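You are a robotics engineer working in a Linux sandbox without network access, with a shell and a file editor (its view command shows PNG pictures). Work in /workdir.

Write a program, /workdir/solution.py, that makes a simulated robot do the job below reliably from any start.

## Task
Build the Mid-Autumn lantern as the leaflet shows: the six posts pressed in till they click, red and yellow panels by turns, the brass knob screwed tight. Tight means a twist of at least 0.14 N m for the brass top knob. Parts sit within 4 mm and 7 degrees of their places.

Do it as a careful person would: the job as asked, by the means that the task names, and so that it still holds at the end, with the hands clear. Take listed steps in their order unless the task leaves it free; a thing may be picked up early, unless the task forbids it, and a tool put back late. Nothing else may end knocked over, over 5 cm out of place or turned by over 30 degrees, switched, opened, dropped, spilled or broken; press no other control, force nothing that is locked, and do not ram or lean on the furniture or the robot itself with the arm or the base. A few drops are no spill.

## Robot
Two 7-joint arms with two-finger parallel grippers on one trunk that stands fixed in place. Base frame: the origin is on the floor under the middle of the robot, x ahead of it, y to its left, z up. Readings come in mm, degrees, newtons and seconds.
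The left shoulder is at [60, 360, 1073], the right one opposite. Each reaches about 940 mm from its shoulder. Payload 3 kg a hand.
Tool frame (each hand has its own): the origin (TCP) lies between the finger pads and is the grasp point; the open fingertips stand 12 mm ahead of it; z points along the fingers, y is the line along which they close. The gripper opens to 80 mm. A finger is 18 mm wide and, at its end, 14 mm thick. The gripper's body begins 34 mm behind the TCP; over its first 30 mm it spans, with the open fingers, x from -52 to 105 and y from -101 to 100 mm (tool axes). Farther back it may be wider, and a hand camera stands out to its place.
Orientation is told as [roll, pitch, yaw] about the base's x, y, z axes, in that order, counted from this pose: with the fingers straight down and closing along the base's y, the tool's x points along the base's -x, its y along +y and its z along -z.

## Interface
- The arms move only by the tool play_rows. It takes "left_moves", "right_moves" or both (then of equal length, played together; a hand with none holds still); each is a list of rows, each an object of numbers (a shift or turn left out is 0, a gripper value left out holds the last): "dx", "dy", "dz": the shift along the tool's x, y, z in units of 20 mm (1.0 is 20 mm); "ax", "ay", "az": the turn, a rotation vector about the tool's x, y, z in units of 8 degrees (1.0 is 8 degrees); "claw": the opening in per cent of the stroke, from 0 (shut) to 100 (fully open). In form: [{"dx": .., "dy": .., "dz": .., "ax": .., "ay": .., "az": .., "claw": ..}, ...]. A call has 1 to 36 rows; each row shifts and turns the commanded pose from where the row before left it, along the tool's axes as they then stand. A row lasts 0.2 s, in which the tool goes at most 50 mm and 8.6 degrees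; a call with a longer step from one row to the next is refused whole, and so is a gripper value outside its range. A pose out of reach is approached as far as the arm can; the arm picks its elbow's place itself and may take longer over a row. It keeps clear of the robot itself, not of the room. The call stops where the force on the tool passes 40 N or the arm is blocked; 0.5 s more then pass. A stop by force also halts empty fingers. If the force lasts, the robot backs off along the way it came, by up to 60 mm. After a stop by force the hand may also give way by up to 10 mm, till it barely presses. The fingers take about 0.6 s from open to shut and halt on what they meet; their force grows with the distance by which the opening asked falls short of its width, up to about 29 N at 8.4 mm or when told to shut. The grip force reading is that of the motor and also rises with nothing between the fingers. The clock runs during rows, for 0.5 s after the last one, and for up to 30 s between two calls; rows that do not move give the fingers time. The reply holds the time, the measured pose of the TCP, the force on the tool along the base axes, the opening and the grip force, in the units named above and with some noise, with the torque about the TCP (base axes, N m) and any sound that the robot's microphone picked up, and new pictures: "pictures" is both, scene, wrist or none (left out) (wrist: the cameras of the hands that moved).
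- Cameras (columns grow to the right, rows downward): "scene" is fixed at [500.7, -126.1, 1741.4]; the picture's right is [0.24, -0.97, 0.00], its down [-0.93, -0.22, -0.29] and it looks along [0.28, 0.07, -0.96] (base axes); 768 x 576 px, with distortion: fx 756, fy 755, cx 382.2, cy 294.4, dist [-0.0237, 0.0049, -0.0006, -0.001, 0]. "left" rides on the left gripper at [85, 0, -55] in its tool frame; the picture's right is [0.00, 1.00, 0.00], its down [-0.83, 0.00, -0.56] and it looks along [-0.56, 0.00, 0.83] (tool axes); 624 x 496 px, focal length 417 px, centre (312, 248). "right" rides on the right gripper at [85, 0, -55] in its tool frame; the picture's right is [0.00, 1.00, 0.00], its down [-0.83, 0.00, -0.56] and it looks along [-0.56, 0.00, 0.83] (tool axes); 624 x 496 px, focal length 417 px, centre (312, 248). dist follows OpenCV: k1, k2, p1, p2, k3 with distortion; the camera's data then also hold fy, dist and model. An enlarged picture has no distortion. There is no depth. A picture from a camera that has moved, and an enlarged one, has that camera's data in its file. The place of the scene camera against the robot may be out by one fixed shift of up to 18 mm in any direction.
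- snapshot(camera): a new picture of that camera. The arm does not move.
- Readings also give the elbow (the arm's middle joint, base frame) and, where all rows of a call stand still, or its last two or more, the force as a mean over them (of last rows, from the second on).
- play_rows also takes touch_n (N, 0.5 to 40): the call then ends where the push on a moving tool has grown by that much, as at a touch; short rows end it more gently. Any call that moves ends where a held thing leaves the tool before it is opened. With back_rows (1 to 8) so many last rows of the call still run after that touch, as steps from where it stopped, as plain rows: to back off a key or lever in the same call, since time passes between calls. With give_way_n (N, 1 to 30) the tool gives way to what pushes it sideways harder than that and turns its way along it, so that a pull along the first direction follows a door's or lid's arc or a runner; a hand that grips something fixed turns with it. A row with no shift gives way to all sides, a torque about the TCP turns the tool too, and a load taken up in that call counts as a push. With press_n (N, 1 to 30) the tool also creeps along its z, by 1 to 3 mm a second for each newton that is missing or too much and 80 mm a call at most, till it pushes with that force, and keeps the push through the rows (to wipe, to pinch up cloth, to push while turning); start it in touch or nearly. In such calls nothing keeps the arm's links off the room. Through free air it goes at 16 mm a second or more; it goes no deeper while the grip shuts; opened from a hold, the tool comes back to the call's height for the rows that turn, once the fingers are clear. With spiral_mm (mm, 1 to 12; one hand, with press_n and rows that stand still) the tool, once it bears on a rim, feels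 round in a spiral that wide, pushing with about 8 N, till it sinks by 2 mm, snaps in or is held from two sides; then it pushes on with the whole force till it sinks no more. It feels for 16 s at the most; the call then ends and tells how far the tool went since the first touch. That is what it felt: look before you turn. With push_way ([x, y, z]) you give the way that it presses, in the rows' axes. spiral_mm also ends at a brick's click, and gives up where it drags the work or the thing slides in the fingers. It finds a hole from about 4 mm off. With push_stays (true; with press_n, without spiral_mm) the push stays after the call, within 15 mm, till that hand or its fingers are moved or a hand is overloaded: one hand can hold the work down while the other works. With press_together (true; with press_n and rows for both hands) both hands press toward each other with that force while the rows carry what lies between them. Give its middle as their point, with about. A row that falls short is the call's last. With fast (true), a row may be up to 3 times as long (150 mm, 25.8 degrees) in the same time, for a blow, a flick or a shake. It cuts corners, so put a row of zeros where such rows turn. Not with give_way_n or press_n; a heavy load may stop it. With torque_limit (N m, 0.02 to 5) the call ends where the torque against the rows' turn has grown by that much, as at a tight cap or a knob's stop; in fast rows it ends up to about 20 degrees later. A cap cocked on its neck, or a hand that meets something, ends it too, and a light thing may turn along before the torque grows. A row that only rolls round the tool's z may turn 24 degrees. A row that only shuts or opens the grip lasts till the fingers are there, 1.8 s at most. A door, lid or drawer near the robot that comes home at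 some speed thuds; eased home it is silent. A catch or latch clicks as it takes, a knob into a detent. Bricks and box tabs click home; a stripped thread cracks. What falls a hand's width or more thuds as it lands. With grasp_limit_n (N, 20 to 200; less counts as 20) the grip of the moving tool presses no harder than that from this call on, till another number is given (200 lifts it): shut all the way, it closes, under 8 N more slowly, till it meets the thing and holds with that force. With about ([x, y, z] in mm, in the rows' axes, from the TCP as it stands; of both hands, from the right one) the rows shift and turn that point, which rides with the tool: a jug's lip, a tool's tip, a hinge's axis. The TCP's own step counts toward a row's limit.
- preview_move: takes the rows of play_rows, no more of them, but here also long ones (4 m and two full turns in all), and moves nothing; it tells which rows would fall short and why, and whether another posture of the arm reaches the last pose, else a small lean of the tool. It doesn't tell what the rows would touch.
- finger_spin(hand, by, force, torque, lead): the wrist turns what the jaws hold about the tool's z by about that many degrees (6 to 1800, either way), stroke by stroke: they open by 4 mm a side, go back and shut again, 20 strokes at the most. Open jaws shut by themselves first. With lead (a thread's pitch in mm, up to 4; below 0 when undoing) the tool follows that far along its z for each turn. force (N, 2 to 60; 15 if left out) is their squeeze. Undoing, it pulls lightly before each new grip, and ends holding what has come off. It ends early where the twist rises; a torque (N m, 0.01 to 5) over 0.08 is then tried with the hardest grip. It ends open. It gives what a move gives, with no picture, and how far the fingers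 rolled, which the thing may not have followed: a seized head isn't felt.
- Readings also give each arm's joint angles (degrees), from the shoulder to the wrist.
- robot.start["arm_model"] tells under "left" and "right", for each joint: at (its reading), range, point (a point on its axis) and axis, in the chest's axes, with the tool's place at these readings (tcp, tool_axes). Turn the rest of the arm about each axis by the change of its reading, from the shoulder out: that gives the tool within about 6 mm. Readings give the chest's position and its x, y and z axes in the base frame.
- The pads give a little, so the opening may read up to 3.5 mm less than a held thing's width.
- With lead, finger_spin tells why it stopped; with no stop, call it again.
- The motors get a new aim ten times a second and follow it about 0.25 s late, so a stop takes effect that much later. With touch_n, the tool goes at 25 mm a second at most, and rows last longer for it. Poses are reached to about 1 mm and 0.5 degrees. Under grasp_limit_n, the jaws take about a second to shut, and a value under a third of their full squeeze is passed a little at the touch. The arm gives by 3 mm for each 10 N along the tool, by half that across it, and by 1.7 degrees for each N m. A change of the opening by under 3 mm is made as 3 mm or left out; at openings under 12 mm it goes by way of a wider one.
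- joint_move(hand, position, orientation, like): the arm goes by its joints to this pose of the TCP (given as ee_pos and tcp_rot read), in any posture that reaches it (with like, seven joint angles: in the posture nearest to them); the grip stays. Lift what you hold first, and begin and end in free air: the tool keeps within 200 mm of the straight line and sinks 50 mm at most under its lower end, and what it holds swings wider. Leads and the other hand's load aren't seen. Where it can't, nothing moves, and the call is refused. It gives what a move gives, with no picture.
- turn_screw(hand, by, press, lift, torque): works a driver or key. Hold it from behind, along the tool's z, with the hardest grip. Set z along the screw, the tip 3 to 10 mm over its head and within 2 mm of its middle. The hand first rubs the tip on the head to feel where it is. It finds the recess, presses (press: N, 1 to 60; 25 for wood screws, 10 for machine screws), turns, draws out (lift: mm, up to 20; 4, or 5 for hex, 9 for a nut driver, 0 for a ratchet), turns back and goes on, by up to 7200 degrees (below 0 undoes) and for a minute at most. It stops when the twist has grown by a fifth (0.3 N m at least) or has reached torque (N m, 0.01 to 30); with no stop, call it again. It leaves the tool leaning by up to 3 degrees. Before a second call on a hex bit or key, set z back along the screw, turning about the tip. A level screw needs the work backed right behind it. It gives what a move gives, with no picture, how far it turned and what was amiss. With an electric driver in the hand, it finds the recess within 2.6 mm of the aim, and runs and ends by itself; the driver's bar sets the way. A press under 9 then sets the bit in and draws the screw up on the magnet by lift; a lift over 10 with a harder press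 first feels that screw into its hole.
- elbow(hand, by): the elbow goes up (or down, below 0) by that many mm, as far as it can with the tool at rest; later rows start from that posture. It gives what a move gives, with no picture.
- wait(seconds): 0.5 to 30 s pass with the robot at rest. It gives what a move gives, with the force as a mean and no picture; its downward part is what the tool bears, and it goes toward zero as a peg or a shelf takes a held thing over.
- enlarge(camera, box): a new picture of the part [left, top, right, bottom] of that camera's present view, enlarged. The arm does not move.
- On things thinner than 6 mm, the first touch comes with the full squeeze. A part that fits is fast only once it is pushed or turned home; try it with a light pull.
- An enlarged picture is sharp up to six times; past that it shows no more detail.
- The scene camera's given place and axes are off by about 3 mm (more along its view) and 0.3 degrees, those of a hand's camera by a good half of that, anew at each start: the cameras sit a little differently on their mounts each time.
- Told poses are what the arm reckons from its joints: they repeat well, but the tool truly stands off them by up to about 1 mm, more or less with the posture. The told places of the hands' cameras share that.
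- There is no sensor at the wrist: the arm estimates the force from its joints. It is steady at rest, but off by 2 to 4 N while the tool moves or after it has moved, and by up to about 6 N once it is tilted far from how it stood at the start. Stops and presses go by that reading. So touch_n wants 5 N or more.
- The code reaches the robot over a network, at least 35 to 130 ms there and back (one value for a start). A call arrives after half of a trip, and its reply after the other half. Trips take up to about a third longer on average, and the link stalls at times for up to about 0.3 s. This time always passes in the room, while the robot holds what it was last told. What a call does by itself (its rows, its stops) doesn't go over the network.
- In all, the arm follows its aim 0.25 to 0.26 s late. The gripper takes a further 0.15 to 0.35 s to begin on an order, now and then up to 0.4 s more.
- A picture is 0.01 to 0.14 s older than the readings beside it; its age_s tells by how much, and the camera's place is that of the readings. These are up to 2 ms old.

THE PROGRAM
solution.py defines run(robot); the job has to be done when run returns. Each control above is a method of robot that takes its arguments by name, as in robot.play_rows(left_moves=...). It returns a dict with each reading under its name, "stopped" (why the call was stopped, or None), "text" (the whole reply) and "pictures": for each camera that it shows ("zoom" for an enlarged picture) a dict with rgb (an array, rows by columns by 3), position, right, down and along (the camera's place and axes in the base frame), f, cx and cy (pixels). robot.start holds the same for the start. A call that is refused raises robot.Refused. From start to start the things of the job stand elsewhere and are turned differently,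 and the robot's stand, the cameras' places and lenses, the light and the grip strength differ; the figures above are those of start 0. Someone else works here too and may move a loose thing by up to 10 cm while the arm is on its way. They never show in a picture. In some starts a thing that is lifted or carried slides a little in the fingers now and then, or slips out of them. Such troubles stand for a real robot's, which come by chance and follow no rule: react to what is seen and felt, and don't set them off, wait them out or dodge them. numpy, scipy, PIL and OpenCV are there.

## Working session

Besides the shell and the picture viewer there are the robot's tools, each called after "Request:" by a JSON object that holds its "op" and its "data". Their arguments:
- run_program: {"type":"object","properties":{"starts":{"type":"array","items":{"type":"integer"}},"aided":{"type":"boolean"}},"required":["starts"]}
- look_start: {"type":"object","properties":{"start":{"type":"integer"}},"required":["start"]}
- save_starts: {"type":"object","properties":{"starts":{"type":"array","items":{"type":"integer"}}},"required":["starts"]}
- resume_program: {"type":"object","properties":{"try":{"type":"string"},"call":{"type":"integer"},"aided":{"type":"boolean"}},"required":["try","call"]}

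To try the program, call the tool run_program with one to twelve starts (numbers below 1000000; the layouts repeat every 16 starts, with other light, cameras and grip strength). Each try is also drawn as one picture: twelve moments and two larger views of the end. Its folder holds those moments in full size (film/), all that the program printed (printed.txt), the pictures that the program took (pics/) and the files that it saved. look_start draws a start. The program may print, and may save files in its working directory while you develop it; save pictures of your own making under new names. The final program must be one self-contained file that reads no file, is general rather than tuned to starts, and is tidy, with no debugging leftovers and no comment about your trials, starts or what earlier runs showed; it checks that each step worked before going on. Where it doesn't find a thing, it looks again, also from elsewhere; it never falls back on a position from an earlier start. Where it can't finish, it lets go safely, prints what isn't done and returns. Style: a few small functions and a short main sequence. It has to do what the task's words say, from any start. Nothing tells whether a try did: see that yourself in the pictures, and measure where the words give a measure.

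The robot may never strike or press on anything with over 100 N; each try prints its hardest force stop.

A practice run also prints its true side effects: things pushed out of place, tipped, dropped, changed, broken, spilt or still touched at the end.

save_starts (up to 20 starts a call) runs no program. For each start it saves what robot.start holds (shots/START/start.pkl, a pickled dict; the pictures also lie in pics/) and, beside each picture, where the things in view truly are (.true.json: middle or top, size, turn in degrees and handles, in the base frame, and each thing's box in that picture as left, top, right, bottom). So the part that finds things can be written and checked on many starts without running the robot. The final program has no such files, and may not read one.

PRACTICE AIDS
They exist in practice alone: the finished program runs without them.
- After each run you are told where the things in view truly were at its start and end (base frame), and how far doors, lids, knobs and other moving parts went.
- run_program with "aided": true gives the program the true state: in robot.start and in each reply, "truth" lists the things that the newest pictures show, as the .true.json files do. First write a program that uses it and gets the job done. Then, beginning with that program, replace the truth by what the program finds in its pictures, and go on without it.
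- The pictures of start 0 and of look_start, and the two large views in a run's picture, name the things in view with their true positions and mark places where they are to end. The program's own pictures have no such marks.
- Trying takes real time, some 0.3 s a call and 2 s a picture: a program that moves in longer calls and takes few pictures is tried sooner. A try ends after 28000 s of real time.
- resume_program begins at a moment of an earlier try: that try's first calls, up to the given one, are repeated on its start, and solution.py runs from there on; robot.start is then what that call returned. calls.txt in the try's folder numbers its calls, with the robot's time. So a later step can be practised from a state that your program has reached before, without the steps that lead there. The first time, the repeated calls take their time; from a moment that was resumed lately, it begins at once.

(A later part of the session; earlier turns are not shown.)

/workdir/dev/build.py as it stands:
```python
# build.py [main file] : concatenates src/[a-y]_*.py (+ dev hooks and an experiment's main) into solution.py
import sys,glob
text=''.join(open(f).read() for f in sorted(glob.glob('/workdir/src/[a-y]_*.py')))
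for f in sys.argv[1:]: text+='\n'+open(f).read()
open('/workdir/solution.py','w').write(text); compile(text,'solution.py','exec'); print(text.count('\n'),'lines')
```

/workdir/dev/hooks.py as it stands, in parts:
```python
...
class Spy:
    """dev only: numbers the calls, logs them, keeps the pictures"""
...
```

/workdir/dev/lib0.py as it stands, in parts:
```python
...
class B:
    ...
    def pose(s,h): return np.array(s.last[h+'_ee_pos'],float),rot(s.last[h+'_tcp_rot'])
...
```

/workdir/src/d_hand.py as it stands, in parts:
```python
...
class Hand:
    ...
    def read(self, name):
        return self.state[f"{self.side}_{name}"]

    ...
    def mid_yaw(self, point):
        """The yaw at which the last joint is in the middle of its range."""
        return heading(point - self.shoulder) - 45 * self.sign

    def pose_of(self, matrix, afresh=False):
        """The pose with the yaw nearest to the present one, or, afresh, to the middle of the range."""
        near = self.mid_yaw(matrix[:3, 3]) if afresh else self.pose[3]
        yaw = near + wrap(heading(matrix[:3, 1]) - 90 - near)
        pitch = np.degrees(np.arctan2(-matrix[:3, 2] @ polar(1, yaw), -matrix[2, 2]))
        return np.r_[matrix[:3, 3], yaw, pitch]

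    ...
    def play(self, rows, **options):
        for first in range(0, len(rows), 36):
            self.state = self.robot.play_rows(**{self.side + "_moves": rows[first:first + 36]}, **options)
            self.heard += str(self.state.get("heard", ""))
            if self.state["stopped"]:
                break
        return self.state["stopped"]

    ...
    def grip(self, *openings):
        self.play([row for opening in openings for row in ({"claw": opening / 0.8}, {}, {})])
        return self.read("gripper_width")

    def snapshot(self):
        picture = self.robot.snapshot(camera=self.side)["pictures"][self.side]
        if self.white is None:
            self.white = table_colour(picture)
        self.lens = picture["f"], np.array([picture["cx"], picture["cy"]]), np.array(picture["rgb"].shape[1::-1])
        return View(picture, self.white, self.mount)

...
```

View /workdir/tmp/m.png

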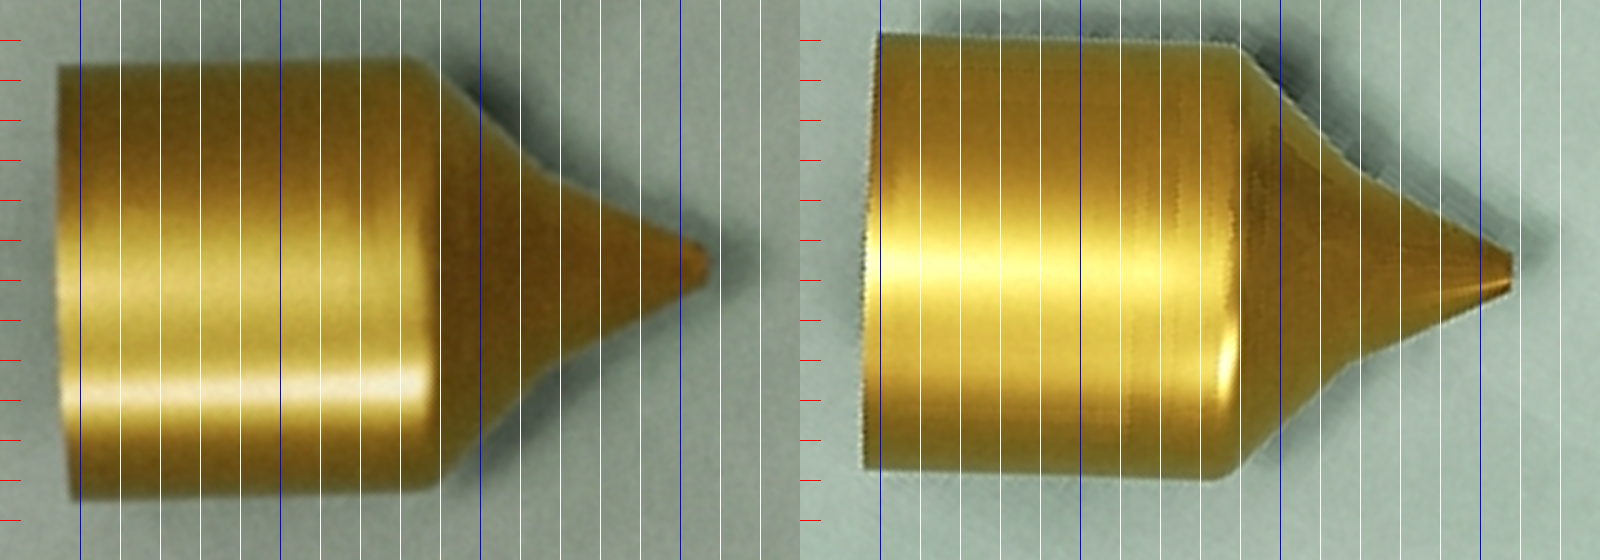

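```bash
cd /workdir && python - <<'E'
import pickle,glob
d=pickle.load(open('/workdir/shots/0/start.pkl','rb'))
for s in('left','right'): print([j['range'] for j in d['arm_model'][s]['joints']] if 'joints' in d['arm_model'][s] else d['arm_model'][s])
E
sed -n '555,566p' runs/026_start39/calls.txt | cut -c1-150; grep -E '^56[12] ' runs/026_start39/log.txt | cut -c1-250
cat > dev/x11.py <<'E'
def T(robot,side):
    r=robot.snapshot(camera='scene')
    r2=robot.snapshot(camera=side)
    return [(t['name'][-5:],t['centre'],t['yaw'],t['tilt']) for t in r2['truth'] if 'knob' in t['name'] or 'base' in t['name']]
def show(h,tag):
    print(tag,h.read('ee_pos'),h.read('tcp_rot'),'F',h.read('wrist_force'),'T',h.read('wrist_torque'),'w',h.read('gripper_width'),'q7',h.read('joint angles')[6],(h.state['stopped'] or '')[:60],h.state.get('heard',''))
def run(robot):
    robot=Spy(robot,562); h=Hand(robot,'left'); h.pose[3]=h.pose_of(h.aim,True)[3]
    mid=h.mid_yaw(h.pose[:3]); show(h,'start'); yaw=h.pose[3]
    h.play([{'dz':0.1},{'dz':0.1},{},{}]); show(h,'pre')
    for stroke in range(6):
        while yaw-96>mid-160:
            h.play([{'az':3}]*4+[{}]*2); yaw-=96; show(h,'  turn')
        h.play([{'dz':-0.1},{'dz':-0.1},{},{}]); show(h,'unload')
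        h.grip(29); n=int((mid+155-yaw)//24)
        h.play([{'az':-3}]*n+[{}]*2); yaw+=24*n; show(h,'back')
        r=robot.snapshot(camera='left')
        print([(t['name'][-5:],t['centre'],t['yaw'],t['tilt']) for t in r['truth'] if 'knob' in t['name'] or 'base' in t['name']], len(r['truth']))
        h.grip(0); h.play([{'dz':0.1},{'dz':0.1},{'dz':0.05},{},{}]); show(h,'grip')
E
python dev/build.py dev/hooks.py dev/x11.py
```

```text
{'at': [11.92, 6.64, 6.86, 123.16, -1.04, 50.26, 19.4], 'range': [[-164.0, 164.0], [-99.0, 99.0], [-164.0, 164.0], [6.0, 174.0], [-164.0, 164.0], [-33.0, 179.0], [-209.0, 119.0]], 'point': [[60.0, 360.0, 0.0], [60.0, 360.0, 0.0], [95.8, 352.5, 313.9], [173.3, 326.0, 304.4], [502.1, 211.9, 122.3], [502.1, 211.9, 122.3], [585.1, 182.6, 15.3]], 'axis': [[0.0, 0.0, -1.0], [0.2065, 0.9784, 0.0], [-0.1132, 0.0239, -0.9933], [0.3212, 0.9469, -0.0138], [-0.7253, 0.2553, 0.6394], [0.3321, 0.9432, 0.0001], [0.0, -0.0001, 1.0]], 'slides': [False, False, False, False, False, False, False], 'tcp': [585.1, 182.7, -84.7], 'tool_axes': [[-1.0, 0.0, 0.0], [0.0, 1.0, 0.0001], [0.0, 0.0001, -1.0]]}
{'at': [1.15, -15.98, 4.84, 138.12, 1.57, 57.8, 4.96], 'range': [[-164.0, 164.0], [-99.0, 99.0], [-164.0, 164.0], [6.0, 174.0], [-164.0, 164.0], [-33.0, 179.0], [-209.0, 119.0]], 'point': [[60.0, -360.0, 0.0], [60.0, -360.0, 0.0], [-27.0, -361.7, 303.8], [51.9, -353.2, 326.4], [419.2, -319.0, 191.7], [419.2, -319.0, 191.7], [506.9, -311.4, 84.7]], 'axis': [[0.0, 0.0, 1.0], [-0.0201, 0.9998, 0.0], [-0.2753, -0.0055, 0.9614], [-0.1012, 0.9946, -0.0232], [0.8432, 0.0733, -0.5326], [-0.0866, 0.9962, 0.0], [0.0003, 0.0, -1.0]], 'slides': [False, False, False, False, False, False, False], 'tcp': [507.0, -311.4, -15.3], 'tool_axes': [[-1.0, -0.0002, -0.0003], [-0.0002,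 1.0, 0.0], [0.0003, 0.0, -1.0]]}
555 938.8 s enlarge
556 940.2 s play_rows
557 941.4 s play_rows
558 943.0 s play_rows
559 944.4 s play_rows
560 945.8 s play_rows
561 947.3 s play_rows
562 948.4 s play_rows
563 1009.1 s finger_spin
564 1068.7 s finger_spin
565 1140.0 s finger_spin
566 1142.0 s play_rows
561 l play_rows 6 {'touch_n': 6} t947.3 [627.2, -103.5, 939.1] [0.1, 1.2, -140.8] F[-0.5, 0.6, -0.2] w20.8 g30.9 q[35.1, 40.6, 6.0, 78.7, -5.8, 60.7, -98.4] stopped in row 5 (left hand): the force on the tool changed by as much as was asked; the comm
562 l play_rows 4 {'touch_n': 6} t948.4 [627.5, -103.6, 939.6] [0.3, 1.2, -140.9] F[0.5, 0.8, -1.2] w20.8 g30.7 q[35.0, 40.5, 6.1, 78.7, -5.9, 60.5, -98.4] stopped in row 3 (left hand): the force on the tool changed by as much as was asked; the comma
1023 lines
```

Request:
{"op": "resume_program", "data": {"try": "026_start39", "call": 562, "aided": true}}

```text
start 39: the program ran to its end; ended at 1039 s after 53 calls; force stops 0; side effects: lan finial is still touched; picture: runs/027_start39/film.png
truly, at the start (base frame, mm): lantern base middle [822.0, -95.0, 822.0], turned -85.0 degrees; red silk panel middle [667.0, -301.0, 790.0], turned 17.0 degrees; yellow silk panel middle [699.0, -408.0, 790.0], turned 17.0 degrees; red silk panel middle [677.0, -335.0, 790.0], turned 17.0 degrees; shadow drum middle [718.0, 284.0, 759.0], turned 148.0 degrees; yellow silk panel middle [710.0, -445.0, 790.0], turned 17.0 degrees; red silk panel middle [688.0, -372.0, 790.0], turned 17.0 degrees; yellow silk panel middle [721.0, -483.0, 790.0], turned 17.0 degrees; green lantern roof middle [805.0, 145.0, 741.0], turned -90.0 degrees; electric candle middle [586.0, 184.0, 762.0], turned 128.0 degrees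; six-sided top frame middle [631.0, 47.0, 727.0], turned -86.0 degrees; bamboo post middle [841.0, -221.0, 797.0], turned 0.0 degrees; bamboo post middle [842.0, -263.0, 797.0], turned 0.0 degrees; bamboo post middle [842.0, -305.0, 797.0], turned 0.0 degrees; bamboo post middle [842.0, -347.0, 797.0], turned 0.0 degrees; bamboo post middle [843.0, -389.0, 797.0], turned 0.0 degrees
truly, at the end (base frame, mm): lantern base middle [627.0, -104.0, 822.0], turned -86.0 degrees; yellow silk panel middle [689.0, -99.0, 794.0], turned 94.0 degrees; red silk panel middle [662.0, -156.0, 794.0], turned 34.0 degrees; yellow silk panel middle [602.0, -153.0, 794.0], turned -26.0 degrees; green lantern roof middle [627.0, -104.0, 891.0], turned -120.0 degrees; six-sided top frame middle [627.0, -104.0, 863.0], turned 34.0 degrees; bamboo post middle [688.0, -134.0, 802.0], turned -11.0 degrees; bamboo post middle [632.0, -172.0, 802.0], turned 3.0 degrees; bamboo post middle [571.0, -142.0, 802.0], turned 2.0 degrees; brass top knob middle [627.0, -104.0, 929.0], turned -37.0 degrees; panel rack middle [694.0, -392.0, 736.0], turned -73.0 degrees; post rack middle [842.0, -326.0, 734.0], turned -90.0 degrees; toffee middle [612.0, -590.0, 728.0], turned -90.0 degrees; lantern leaflet middle [1014.0, -170.0, 853.0], turned -90.0 degrees; nougat middle [696.0, -590.0, 728.0], turned -90.0 degrees
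 [3.3, -1.9, 1.9] T [-0.03, 0.22, 0.04] w 20.8 q7 -186.5  
unload [628.1, -103.6, 936.0] [-1.5, 0.3, 123.3] F [2.6, 0.7, -0.8] T [-0.19, 0.04, 0.06] w 20.8 q7 -186.4  
back [627.6, -104.1, 936.8] [-0.6, -1.3, 51.2] F [1.2, 0.8, 0.5] T [-0.17, 0.3, -0.05] w 28.8 q7 82.6  
[(' base', [629.0, -104.0, 822.0], -86.0, 0)] 16
grip [627.7, -104.1, 936.9] [-0.6, -1.3, 51.1] F [3.1, 0.9, 8.0] T [-0.13, 0.43, -0.07] w 21.0 q7 82.5  
  turn [628.5, -102.2, 936.6] [1.0, -0.5, -44.5] F [0.0, 5.5, 7.3] T [-0.24, 0.15, -0.12] w 21.0 q7 -7.3  
  turn [629.7, -102.4, 936.3] [0.5, 1.6, -140.4] F [7.0, 2.2, 6.3] T [-0.04, 0.36, -0.12] w 21.0 q7 -96.7  
  turn [629.2, -104.1, 935.7] [-1.4, 0.2, 123.3] F [4.2, 0.6, 4.1] T [-0.11, 0.32, -0.19] w 21.0 q7 -186.3  
unload [628.0, -103.2, 935.5] [-1.2, -0.1, 123.3] F [2.8, 0.7, -1.0] T [0.07, 0.37, -0.17] w 21.0 q7 -186.4  
back [627.7, -103.5, 935.6] [-0.4, -1.2, 51.3] F [2.6, 0.4, -0.3] T [0.06, 0.37, -0.02] w 29.0 q7 82.7  
[(' base', [627.0, -103.0, 822.0], -86.0, 0)] 16
grip [627.4, -103.0, 935.4] [-0.5, -1.2, 51.2] F [-3.4, 3.2, 6.8] T [0.13, 0.21, 0.01] w 21.0 q7 82.6  
  turn [629.4, -102.4, 934.8] [1.3, -0.7, -44.9] F [0.9, 3.7, 6.3] T [-0.02, -0.15, 0.1] w 21.0 q7 -7.9  
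  turn [630.0, -102.3, 934.3] [0.6, 1.4, -140.8] F [4.9, 0.9, 4.5] T [0.08, 0.21, -0.11] w 21.0 q7 -96.8  
  turn [629.1, -102.9, 934.0] [-0.9, 0.5, 123.5] F [2.4, 0.3, 3.5] T [-0.09, 0.43, -0.11] w 21.0 q7 -186.8  
unload [628.0, -103.7, 934.3] [-1.1, 0.3, 123.4] F [1.4, -0.8, -0.2] T [0.08, 0.24, -0.1] w 21.0 q7 -186.6  
back [627.6, -103.8, 934.4] [-0.4, -1.4, 51.0] F [1.1, 1.1, 0.9] T [-0.21, 0.13, -0.11] w 29.0 q7 82.3  
[(' base', [628.0, -103.0, 822.0], -87.0, 0)] 16
grip [627.7, -103.9, 934.3] [-0.7, -1.3, 51.1] F [-2.1, 3.5, 9.1] T [-0.22, 0.09, -0.08] w 20.4 q7 82.3  
  turn [629.3, -102.0, 933.7] [0.9, -0.7, -44.5] F [0.1, 4.5, 6.1] T [-0.31, -0.05, -0.05] w 20.4 q7 -6.7  
  turn [629.9, -102.3, 933.7] [0.5, 1.4, -140.8] F [4.1, 2.5, 5.3] T [-0.21, -0.06, 0.19] w 20.4 q7 -96.5  
  turn [628.6, -103.0, 933.2] [-1.3, 0.3, 123.1] F [5.7, -0.8, 4.4] T [0.07, 0.68, 0.08] w 20.6 q7 -186.6  
unload [628.2, -103.7, 933.1] [-1.4, 0.2, 123.0] F [3.3, 0.6, -0.2] T [0.06, 0.46, 0.09] w 20.6 q7 -186.6  
back [627.5, -103.7, 933.7] [-0.4, -1.4, 51.1] F [0.8, 0.7, 0.3] T [-0.13, 0.19, -0.17] w 28.6 q7 82.5  
[(' base', [626.0, -103.0, 822.0], -86.0, 0)] 16
grip [627.4, -103.1, 933.3] [-0.5, -1.3, 51.0] F [-1.0, 3.9, 7.3] T [-0.1, 0.45, -0.17] w 21.0 q7 82.4
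```

```bash
cd /workdir && head -24 runs/027_start39/printed.txt | cut -c1-200; ls runs/027_start39
```

```text
start [627.5, -103.8, 939.3] [0.3, 1.2, -140.9] F [0.5, 0.8, -1.2] T [-0.02, 0.12, -0.19] w 20.8 q7 -98.4 stopped in row 3 (left hand): the force on the tool changed  
pre [627.2, -103.8, 934.4] [0.2, 1.2, -140.8] F [2.1, -0.2, -1.8] T [0.06, 0.25, -0.11] w 20.8 q7 -98.3  
  turn [627.6, -103.6, 933.9] [-1.2, 0.0, 123.3] F [2.6, 0.5, -2.6] T [-0.17, 0.52, 0.0] w 20.8 q7 -187.4  
unload [627.7, -103.5, 937.2] [-1.4, -0.1, 123.4] F [1.6, 1.9, -7.6] T [-0.19, 0.4, -0.03] w 20.8 q7 -187.2  
back [627.0, -103.7, 938.7] [-0.5, -1.3, 51.2] F [1.7, 0.3, -1.5] T [0.01, 0.23, 0.01] w 28.8 q7 81.9  
[(' base', [628.0, -102.0, 822.0], -81.0, 0)] 16
grip [627.1, -103.6, 938.7] [-0.6, -1.3, 51.1] F [-1.2, 2.9, 6.6] T [0.03, 0.27, 0.0] w 21.0 q7 81.8  
  turn [629.5, -104.0, 938.2] [1.1, -0.8, -44.6] F [7.2, -0.9, 5.9] T [0.03, 0.34, -0.03] w 21.2 q7 -7.8  
  turn [629.5, -103.9, 937.8] [0.6, 1.4, -140.7] F [4.2, 1.7, 6.2] T [-0.17, 0.19, 0.01] w 21.2 q7 -96.8  
  turn [627.4, -105.4, 937.3] [-1.2, 0.3, 123.4] F [1.2, -1.5, 4.4] T [-0.05, 0.2, -0.15] w 21.2 q7 -186.7  
unload [627.6, -104.1, 937.5] [-1.2, 0.2, 123.0] F [0.8, -1.3, -1.2] T [-0.06, -0.1, -0.16] w 21.2 q7 -187.1  
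back [627.7, -104.0, 937.9] [-0.4, -1.3, 51.1] F [-0.2, 1.3, -0.1] T [-0.13, 0.07, 0.03] w 29.2 q7 82.4  
[(' base', [626.0, -103.0, 822.0], -84.0, 0)] 16
grip [627.7, -104.0, 937.8] [-0.4, -1.3, 51.0] F [-5.5, 3.4, 6.5] T [0.03, 0.07, 0.08] w 20.6 q7 82.3  
  turn [627.9, -102.9, 937.3] [1.2, -0.5, -44.5] F [-1.5, 3.0, 6.9] T [-0.18, 0.08, 0.04] w 20.8 q7 -7.2  
  turn [629.5, -102.7, 936.5] [0.5, 1.3, -140.9] F [3.9, 3.0, 5.3] T [0.03, 0.26, 0.19] w 20.8 q7 -97.6  
  turn [629.2, -103.3, 935.8] [-1.3, 0.5, 123.3] F [3.3, -1.9, 1.9] T [-0.03, 0.22, 0.04] w 20.8 q7 -186.5  
unload [628.1, -103.6, 936.0] [-1.5, 0.3, 123.3] F [2.6, 0.7, -0.8] T [-0.19, 0.04, 0.06] w 20.8 q7 -186.4  
back [627.6, -104.1, 936.8] [-0.6, -1.3, 51.2] F [1.2, 0.8, 0.5] T [-0.17, 0.3, -0.05] w 28.8 q7 82.6  
[(' base', [629.0, -104.0, 822.0], -86.0, 0)] 16
grip [627.7, -104.1, 936.9] [-0.6, -1.3, 51.1] F [3.1, 0.9, 8.0] T [-0.13, 0.43, -0.07] w 21.0 q7 82.5  
  turn [628.5, -102.2, 936.6] [1.0, -0.5, -44.5] F [0.0, 5.5, 7.3] T [-0.24, 0.15, -0.12] w 21.0 q7 -7.3  
  turn [629.7, -102.4, 936.3] [0.5, 1.6, -140.4] F [7.0, 2.2, 6.3] T [-0.04, 0.36, -0.12] w 21.0 q7 -96.7  
  turn [629.2, -104.1, 935.7] [-1.4, 0.2, 123.3] F [4.2, 0.6, 4.1] T [-0.11, 0.32, -0.19] w 21.0 q7 -186.3  
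calls.txt
film
film.png
log.txt
pics
printed.txt
solution.py
truth.txt
```

```bash
cd /workdir && tail -2 runs/027_start39/calls.txt; cat > dev/x11.py <<'E'
def show(h,tag):
    print(tag,h.read('ee_pos'),h.read('tcp_rot'),'F',h.read('wrist_force'),'w',h.read('gripper_width'),'q7',h.read('joint angles')[6],(h.state['stopped'] or '')[:150],h.state.get('heard',''))
def twist(h,n=25):
    t=[]
    for _ in range(n): h.play([{}]); t.append(h.read('wrist_torque')[2])
    print('    twist %.3f +- %.3f'%(np.mean(t),np.std(t)/n**.5), h.read('tcp_rot')[2])
def base(robot):
    r=robot.snapshot(camera='left')
    print('   ',[(t['name'][-5:],t['centre'],t['yaw'],t['tilt']) for t in r['truth'] if 'knob' in t['name'] or 'base' in t['name']])
def run(robot):
    robot=Spy(robot,615); h=Hand(robot,'left')
    h.play([{'dz':0.1},{'dz':0.1},{},{}]); show(h,'pre'); twist(h); base(robot)
    limits=[0.15,0.15,0.2,0.25,0.3,0.4,0.5]
    for i in range(12):
        n=int((h.read('joint angles')[6]+195)//6)
        if n<8:
            h.play([{'dz':-0.2},{'dz':-0.2},{},{}]); h.grip(29)
            h.play([{'az':-3}]*11+[{}]*2); h.grip(0); h.play([{'dz':0.2},{'dz':0.2},{'dz':0.05},{},{}]); show(h,'regrip'); twist(h); continue
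        stop=h.play([{'az':0.75}]*min(n,36),torque_limit=limits[0]); show(h,f'turn {limits[0]}')
        twist(h); base(robot)
        if stop:
            limits.pop(0)
            if not limits: break
E
python dev/build.py dev/hooks.py dev/x11.py
```

```text
614 1037.4 s play_rows
615 1039.0 s play_rows
1027 lines
```

Request:
{"op": "resume_program", "data": {"try": "027_start39", "call": 615, "aided": true}}

```text
start 39: the program ran to its end; ended at 1371 s after 360 calls; force stops 0; side effects: none; picture: runs/028_start39/film.png
truly, at the start (base frame, mm): lantern base middle [822.0, -95.0, 822.0], turned -85.0 degrees; red silk panel middle [667.0, -301.0, 790.0], turned 17.0 degrees; yellow silk panel middle [699.0, -408.0, 790.0], turned 17.0 degrees; red silk panel middle [677.0, -335.0, 790.0], turned 17.0 degrees; shadow drum middle [718.0, 284.0, 759.0], turned 148.0 degrees; yellow silk panel middle [710.0, -445.0, 790.0], turned 17.0 degrees; red silk panel middle [688.0, -372.0, 790.0], turned 17.0 degrees; yellow silk panel middle [721.0, -483.0, 790.0], turned 17.0 degrees; green lantern roof middle [805.0, 145.0, 741.0], turned -90.0 degrees; electric candle middle [586.0, 184.0, 762.0], turned 128.0 degrees; six-sided top frame middle [631.0, 47.0, 727.0], turned -86.0 degrees; bamboo post middle [841.0, -221.0, 797.0], turned 0.0 degrees; bamboo post middle [842.0, -263.0, 797.0], turned 0.0 degrees; bamboo post middle [842.0, -305.0, 797.0], turned 0.0 degrees; bamboo post middle [842.0, -347.0, 797.0], turned 0.0 degrees; bamboo post middle [843.0, -389.0, 797.0], turned 0.0 degrees
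truly, at the end (base frame, mm): lantern base middle [632.0, -106.0, 822.0], turned -97.0 degrees; yellow silk panel middle [694.0, -113.0, 794.0], turned 83.0 degrees; red silk panel middle [656.0, -163.0, 794.0], turned 23.0 degrees; shadow drum middle [632.0, -106.0, 797.0], turned 57.0 degrees; yellow silk panel middle [598.0, -149.0, 794.0], turned -37.0 degrees; green lantern roof middle [632.0, -106.0, 891.0], turned -131.0 degrees; bamboo post middle [686.0, -147.0, 802.0], turned -22.0 degrees; bamboo post middle [623.0, -173.0, 802.0], turned -8.0 degrees; brass top knob middle [632.0, -106.0, 928.0], turned 90.0 degrees; panel rack middle [694.0, -392.0, 736.0], turned -73.0 degrees; post rack middle [842.0, -326.0, 734.0], turned -90.0 degrees; toffee middle [612.0, -590.0, 728.0], turned -90.0 degrees; lantern leaflet middle [1014.0, -170.0, 853.0], turned -90.0 degrees; nougat middle [696.0, -590.0, 728.0], turned -90.0 degrees
 twist 0.196 +- 0.003 32.9
    [(' base', [628.0, -105.0, 822.0], -86.0, 0), (' knob', [628.0, -105.0, 929.0], -55.0, 0)]
turn 0.15 [628.7, -104.3, 932.7] [-0.2, 1.2, 176.9] F [-1.2, 1.3, -1.0] w 21.0 q7 -135.7  
    twist -0.096 +- 0.002 177.0
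    [(' base', [628.0, -105.0, 822.0], -87.0, 0), (' knob', [628.0, -105.0, 929.0], 90.0, 0)]
turn 0.15 [629.0, -104.5, 932.6] [-1.0, 0.4, 123.2] F [2.4, 1.4, 0.4] w 21.0 q7 -186.5  
    twist -0.176 +- 0.003 123.3
    [(' base', [629.0, -105.0, 822.0], -87.0, 0), (' knob', [629.0, -105.0, 929.0], 36.0, 0)]
regrip [628.7, -103.9, 940.6] [-0.6, -1.5, 27.2] F [-3.7, 6.5, 14.9] w 20.2 q7 60.8  
    twist -0.166 +- 0.002 27.2
turn 0.15 [629.1, -104.0, 939.8] [0.0, -1.8, 4.8] F [-1.8, 2.8, 0.5] w 20.2 q7 40.2 stopped in row 5 (left hand): the torque grew by the amount asked; the commanded pose is now the measured one 
    twist -0.092 +- 0.002 4.7
    [(' base', [633.0, -104.0, 822.0], -87.0, 0), (' knob', [633.0, -104.0, 929.0], 19.0, 0)]
turn 0.2 [629.9, -104.5, 939.5] [-1.0, 1.4, 148.7] F [0.4, 0.6, 0.3] w 20.2 q7 -161.6  
    twist 0.009 +- 0.003 148.7
    [(' base', [627.0, -103.0, 822.0], -97.0, 0), (' knob', [627.0, -103.0, 928.0], 164.0, 0)]
regrip [630.0, -105.0, 955.8] [-1.8, -1.1, 52.6] F [-5.4, 4.4, 26.3] w 0.0 q7 85.6  
    twist -0.036 +- 0.003 52.6
turn 0.2 [631.4, -105.4, 955.9] [0.3, -2.2, -9.3] F [1.8, -0.2, 1.9] w 0.0 q7 27.5 stopped in row 12 (left hand): the torque grew by the amount asked; the commanded pose is now the measured one 
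    twist 0.102 +- 0.002 -9.3
    [(' base', [632.0, -106.0, 822.0], -97.0, 0), (' knob', [632.0, -106.0, 928.0], 92.0, 0)]
turn 0.25 [630.9, -105.2, 955.9] [-1.6, 1.9, 134.4] F [4.0, 0.3, 1.7] w 0.0 q7 -175.0  
    twist 0.073 +- 0.002 134.6
    [(' base', [632.0, -106.0, 822.0], -97.0, 0), (' knob', [632.0, -106.0, 928.0], 92.0, 0)]
regrip [631.1, -105.4, 955.9] [-1.6, -1.8, 38.7] F [0.5, 1.4, 2.6] w 0.0 q7 73.1  
    twist -0.154 +- 0.002 38.7
turn 0.25 [631.1, -105.5, 955.9] [-0.9, -2.2, 13.8] F [1.4, 0.5, 1.3] w 0.0 q7 49.9 stopped in row 5 (left hand): the torque grew by the amount asked; the commanded pose is now the measured one 
    twist 0.107 +- 0.002 13.8
    [(' base', [632.0, -106.0, 822.0], -97.0, 0), (' knob', [632.0, -106.0, 928.0], 92.0, 0)]
turn 0.3 [631.1, -105.2, 955.9] [-0.7, 2.3, 157.8] F [1.4, -1.6, -1.0] w 0.0 q7 -152.5  
    twist -0.036 +- 0.002 157.9
    [(' base', [632.0, -106.0, 822.0], -97.0, 0), (' knob', [632.0, -106.0, 928.0], 90.0, 0)]
```

```bash
cd /workdir && head -8 runs/028_start39/printed.txt | cut -c1-220
```

```text
pre [627.4, -103.3, 933.2] [-0.5, -1.3, 51.0] F [-2.1, 4.8, 13.7] w 21.0 q7 82.4  
    twist -0.160 +- 0.003 51.0
    [(' base', [628.0, -105.0, 822.0], -86.0, 0), (' knob', [628.0, -105.0, 929.0], -37.0, 0)]
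turn 0.15 [628.4, -104.0, 933.3] [-0.3, -1.3, 33.0] F [2.5, 2.2, 0.9] w 21.0 q7 65.7 stopped in row 5 (left hand): the torque grew by the amount asked; the commanded pose is now the measured one 
    twist 0.196 +- 0.003 32.9
    [(' base', [628.0, -105.0, 822.0], -86.0, 0), (' knob', [628.0, -105.0, 929.0], -55.0, 0)]
turn 0.15 [628.7, -104.3, 932.7] [-0.2, 1.2, 176.9] F [-1.2, 1.3, -1.0] w 21.0 q7 -135.7  
    twist -0.096 +- 0.002 177.0
```

```bash
cd /workdir && cat > dev/x11.py <<'E'
def show(h,tag):
    print(tag,h.read('ee_pos')[2],h.read('tcp_rot')[2],'F',h.read('wrist_force'),'w',h.read('gripper_width'),(h.state['stopped'] or '')[:150],h.state.get('heard',''),end=' ')
def twist(h,n=2):
    t=[h.read('wrist_torque')[2]]
    for _ in range(n): h.play([{}]); t.append(h.read('wrist_torque')[2])
    return np.array(t)
def base(robot):
    r=robot.snapshot(camera='left')
    print([(t['centre'][2],t['yaw']) for t in r['truth'] if 'knob' in t['name'] or 'base' in t['name']])
def run(robot):
    robot=Spy(robot,615); h=Hand(robot,'left')
    h.play([{'dz':0.1},{'dz':0.1},{},{}])
    for i in range(22):
        if h.read('joint angles')[6]<-150:
            h.play([{'dz':-0.2},{'dz':-0.2},{},{}]); h.grip(29)
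            h.play([{'az':-3}]*11+[{}]*2); h.grip(0); h.play([{'dz':0.2},{'dz':0.2},{'dz':0.02},{},{}])
        h.play([{'az':3}]*(11 if i<2 else 2)+[{}]); show(h,'turn'); a=twist(h)
        h.play([{'dz':-0.2},{'dz':-0.2},{},{}]); b=twist(h,1)
        h.grip(29); c=twist(h,1); print(a,b,c,end=' '); base(robot)
        h.grip(0); h.play([{'dz':0.2},{'dz':0.2},{},{}])
        if 'crack' in h.heard: break
E
python dev/build.py dev/hooks.py dev/x11.py
```

```text
1025 lines
```

Request:
{"op": "resume_program", "data": {"try": "027_start39", "call": 615, "aided": true}}

```text
start 39: the program ran to its end; ended at 1326 s after 246 calls; force stops 0; side effects: none; picture: runs/029_start39/film.png
truly, at the start (base frame, mm): lantern base middle [822.0, -95.0, 822.0], turned -85.0 degrees; red silk panel middle [667.0, -301.0, 790.0], turned 17.0 degrees; yellow silk panel middle [699.0, -408.0, 790.0], turned 17.0 degrees; red silk panel middle [677.0, -335.0, 790.0], turned 17.0 degrees; shadow drum middle [718.0, 284.0, 759.0], turned 148.0 degrees; yellow silk panel middle [710.0, -445.0, 790.0], turned 17.0 degrees; red silk panel middle [688.0, -372.0, 790.0], turned 17.0 degrees; yellow silk panel middle [721.0, -483.0, 790.0], turned 17.0 degrees; green lantern roof middle [805.0, 145.0, 741.0], turned -90.0 degrees; electric candle middle [586.0, 184.0, 762.0], turned 128.0 degrees; six-sided top frame middle [631.0, 47.0, 727.0], turned -86.0 degrees; bamboo post middle [841.0, -221.0, 797.0], turned 0.0 degrees; bamboo post middle [842.0, -263.0, 797.0], turned 0.0 degrees; bamboo post middle [842.0, -305.0, 797.0], turned 0.0 degrees; bamboo post middle [842.0, -347.0, 797.0], turned 0.0 degrees; bamboo post middle [843.0, -389.0,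 797.0], turned 0.0 degrees
truly, at the end (base frame, mm): lantern base middle [633.0, -146.0, 822.0], turned -136.0 degrees; red silk panel middle [617.0, -206.0, 794.0], turned -16.0 degrees; shadow drum middle [633.0, -146.0, 797.0], turned 19.0 degrees; yellow silk panel middle [573.0, -161.0, 794.0], turned -76.0 degrees; red silk panel middle [687.0, -132.0, 794.0], turned -76.0 degrees; yellow silk panel middle [649.0, -93.0, 794.0], turned -16.0 degrees; green lantern roof middle [633.0, -146.0, 891.0], turned -170.0 degrees; electric candle middle [633.0, -146.0, 778.0], turned -173.0 degrees; six-sided top frame middle [632.0, -146.0, 863.0], turned -16.0 degrees; bamboo post middle [650.0, -212.0, 802.0], turned -61.0 degrees; bamboo post middle [584.0, -193.0, 802.0], turned -47.0 degrees; bamboo post middle [617.0, -80.0, 802.0], turned -48.0 degrees; bamboo post middle [682.0, -99.0, 802.0], turned -18.0 degrees; brass top knob middle [633.0, -146.0, 928.0], turned -84.0 degrees; panel rack middle [694.0, -392.0, 736.0], turned -73.0 degrees; post rack middle [842.0, -326.0, 734.0], turned -90.0 degrees
1  0.   -0.01] [0.04 0.01] [0.05 0.04] [(822.0, -85.0), (928.0, 116.0)]
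turn 931.5 -44.8 F [0.8, 6.4, 12.4] w 20.6   [-0.21 -0.2  -0.21] [-0.25 -0.26] [-0.27 -0.27] [(822.0, -85.0), (928.0, 67.0)]
turn 931.6 -92.6 F [0.1, 3.8, 11.7] w 20.6   [-0.01 -0.02 -0.05] [-0.1  -0.11] [-0.15 -0.14] [(822.0, -85.0), (928.0, 19.0)]
turn 930.0 -140.4 F [0.4, 0.0, 9.7] w 21.2   [0.14 0.13 0.09] [-0.06 -0.08] [0.05 0.06] [(822.0, -86.0), (928.0, -15.0)]
turn 930.5 171.9 F [0.0, 4.3, 10.3] w 20.8   [0.31 0.25 0.24] [0.11 0.09] [0.17 0.16] [(822.0, -93.0), (928.0, -22.0)]
turn 931.5 123.6 F [0.0, -2.1, 11.8] w 21.2   [0.19 0.2  0.17] [0.11 0.08] [0. 0.] [(822.0, -110.0), (928.0, -58.0)]
turn 928.6 -20.4 F [2.1, 1.1, 8.1] w 21.2   [0.06 0.06 0.01] [-0.1  -0.09] [-0.07 -0.07] [(822.0, -113.0), (928.0, -62.0)]
turn 929.6 -68.7 F [5.4, 0.7, 7.9] w 21.4   [0.27 0.28 0.29] [0.14 0.13] [0.05 0.06] [(822.0, -121.0), (928.0, -69.0)]
turn 930.1 -116.6 F [6.0, -2.2, 9.5] w 21.0   [0.1  0.06 0.05] [0.   0.01] [-0.03 -0.02] [(822.0, -128.0), (928.0, -77.0)]
turn 929.7 -164.9 F [0.9, -0.7, 6.8] w 19.9   [-0.16 -0.13 -0.12] [-0.08 -0.04] [0.1  0.09] [(822.0, -129.0), (928.0, -77.0)]
turn 924.7 147.8 F [2.6, -1.3, 0.9] w 0.0 stopped in row 3 (left hand): the held thing left the tool; the commanded pose is now the measured one  [0.01 0.01 0.01] [-0.1  -0.11] [0.02 0.02] [(822.0, -129.0), (928.0, -77.0)]
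turn 924.5 3.7 F [0.6, 0.9, -0.1] w 0.0   [ 0.02 -0.01  0.01] [-0.08 -0.08] [-0.1  -0.12] [(822.0, -136.0), (928.0, -84.0)]
turn 924.1 -44.3 F [1.6, -0.6, -0.8] w 0.0   [ 0.03 -0.01  0.02] [0. 0.] [0.01 0.01] [(822.0, -136.0), (928.0, -84.0)]
turn 924.5 -92.2 F [1.1, 0.4, -1.2] w 0.0   [0.2  0.21 0.21] [0.18 0.16] [0.17 0.19] [(822.0, -136.0), (928.0, -84.0)]
turn 924.5 -140.2 F [1.2, -1.2, -0.9] w 0.0   [0.01 0.01 0.01] [-0.07 -0.07] [-0.08 -0.07] [(822.0, -136.0), (928.0, -84.0)]
turn 924.5 171.6 F [1.6, 0.7, -0.1] w 0.0   [-0.1  -0.08 -0.07] [-0.11 -0.12] [-0.12 -0.13] [(822.0, -136.0), (928.0, -84.0)]
turn 924.7 123.6 F [1.4, 0.2, -2.3] w 0.0   [-0.04 -0.05 -0.06] [-0.07 -0.06] [-0.06 -0.06] [(822.0, -136.0), (928.0, -84.0)]
turn 924.3 -20.1 F [2.0, 1.0, -0.2] w 0.0   [0.08 0.07 0.08] [-0.04 -0.02] [-0.05 -0.03] [(822.0, -136.0), (928.0, -84.0)]
turn 924.0 -68.5 F [0.7, -0.3, -0.9] w 0.0   [0.01 0.01 0.01] [0.   0.01] [0.03 0.01] [(822.0, -136.0), (928.0, -84.0)]
turn 924.4 -116.3 F [2.3, -1.7, -1.8] w 0.0   [0.02 0.04 0.05] [-0.02  0.01] [-0.02 -0.01] [(822.0, -136.0), (928.0, -84.0)]
```

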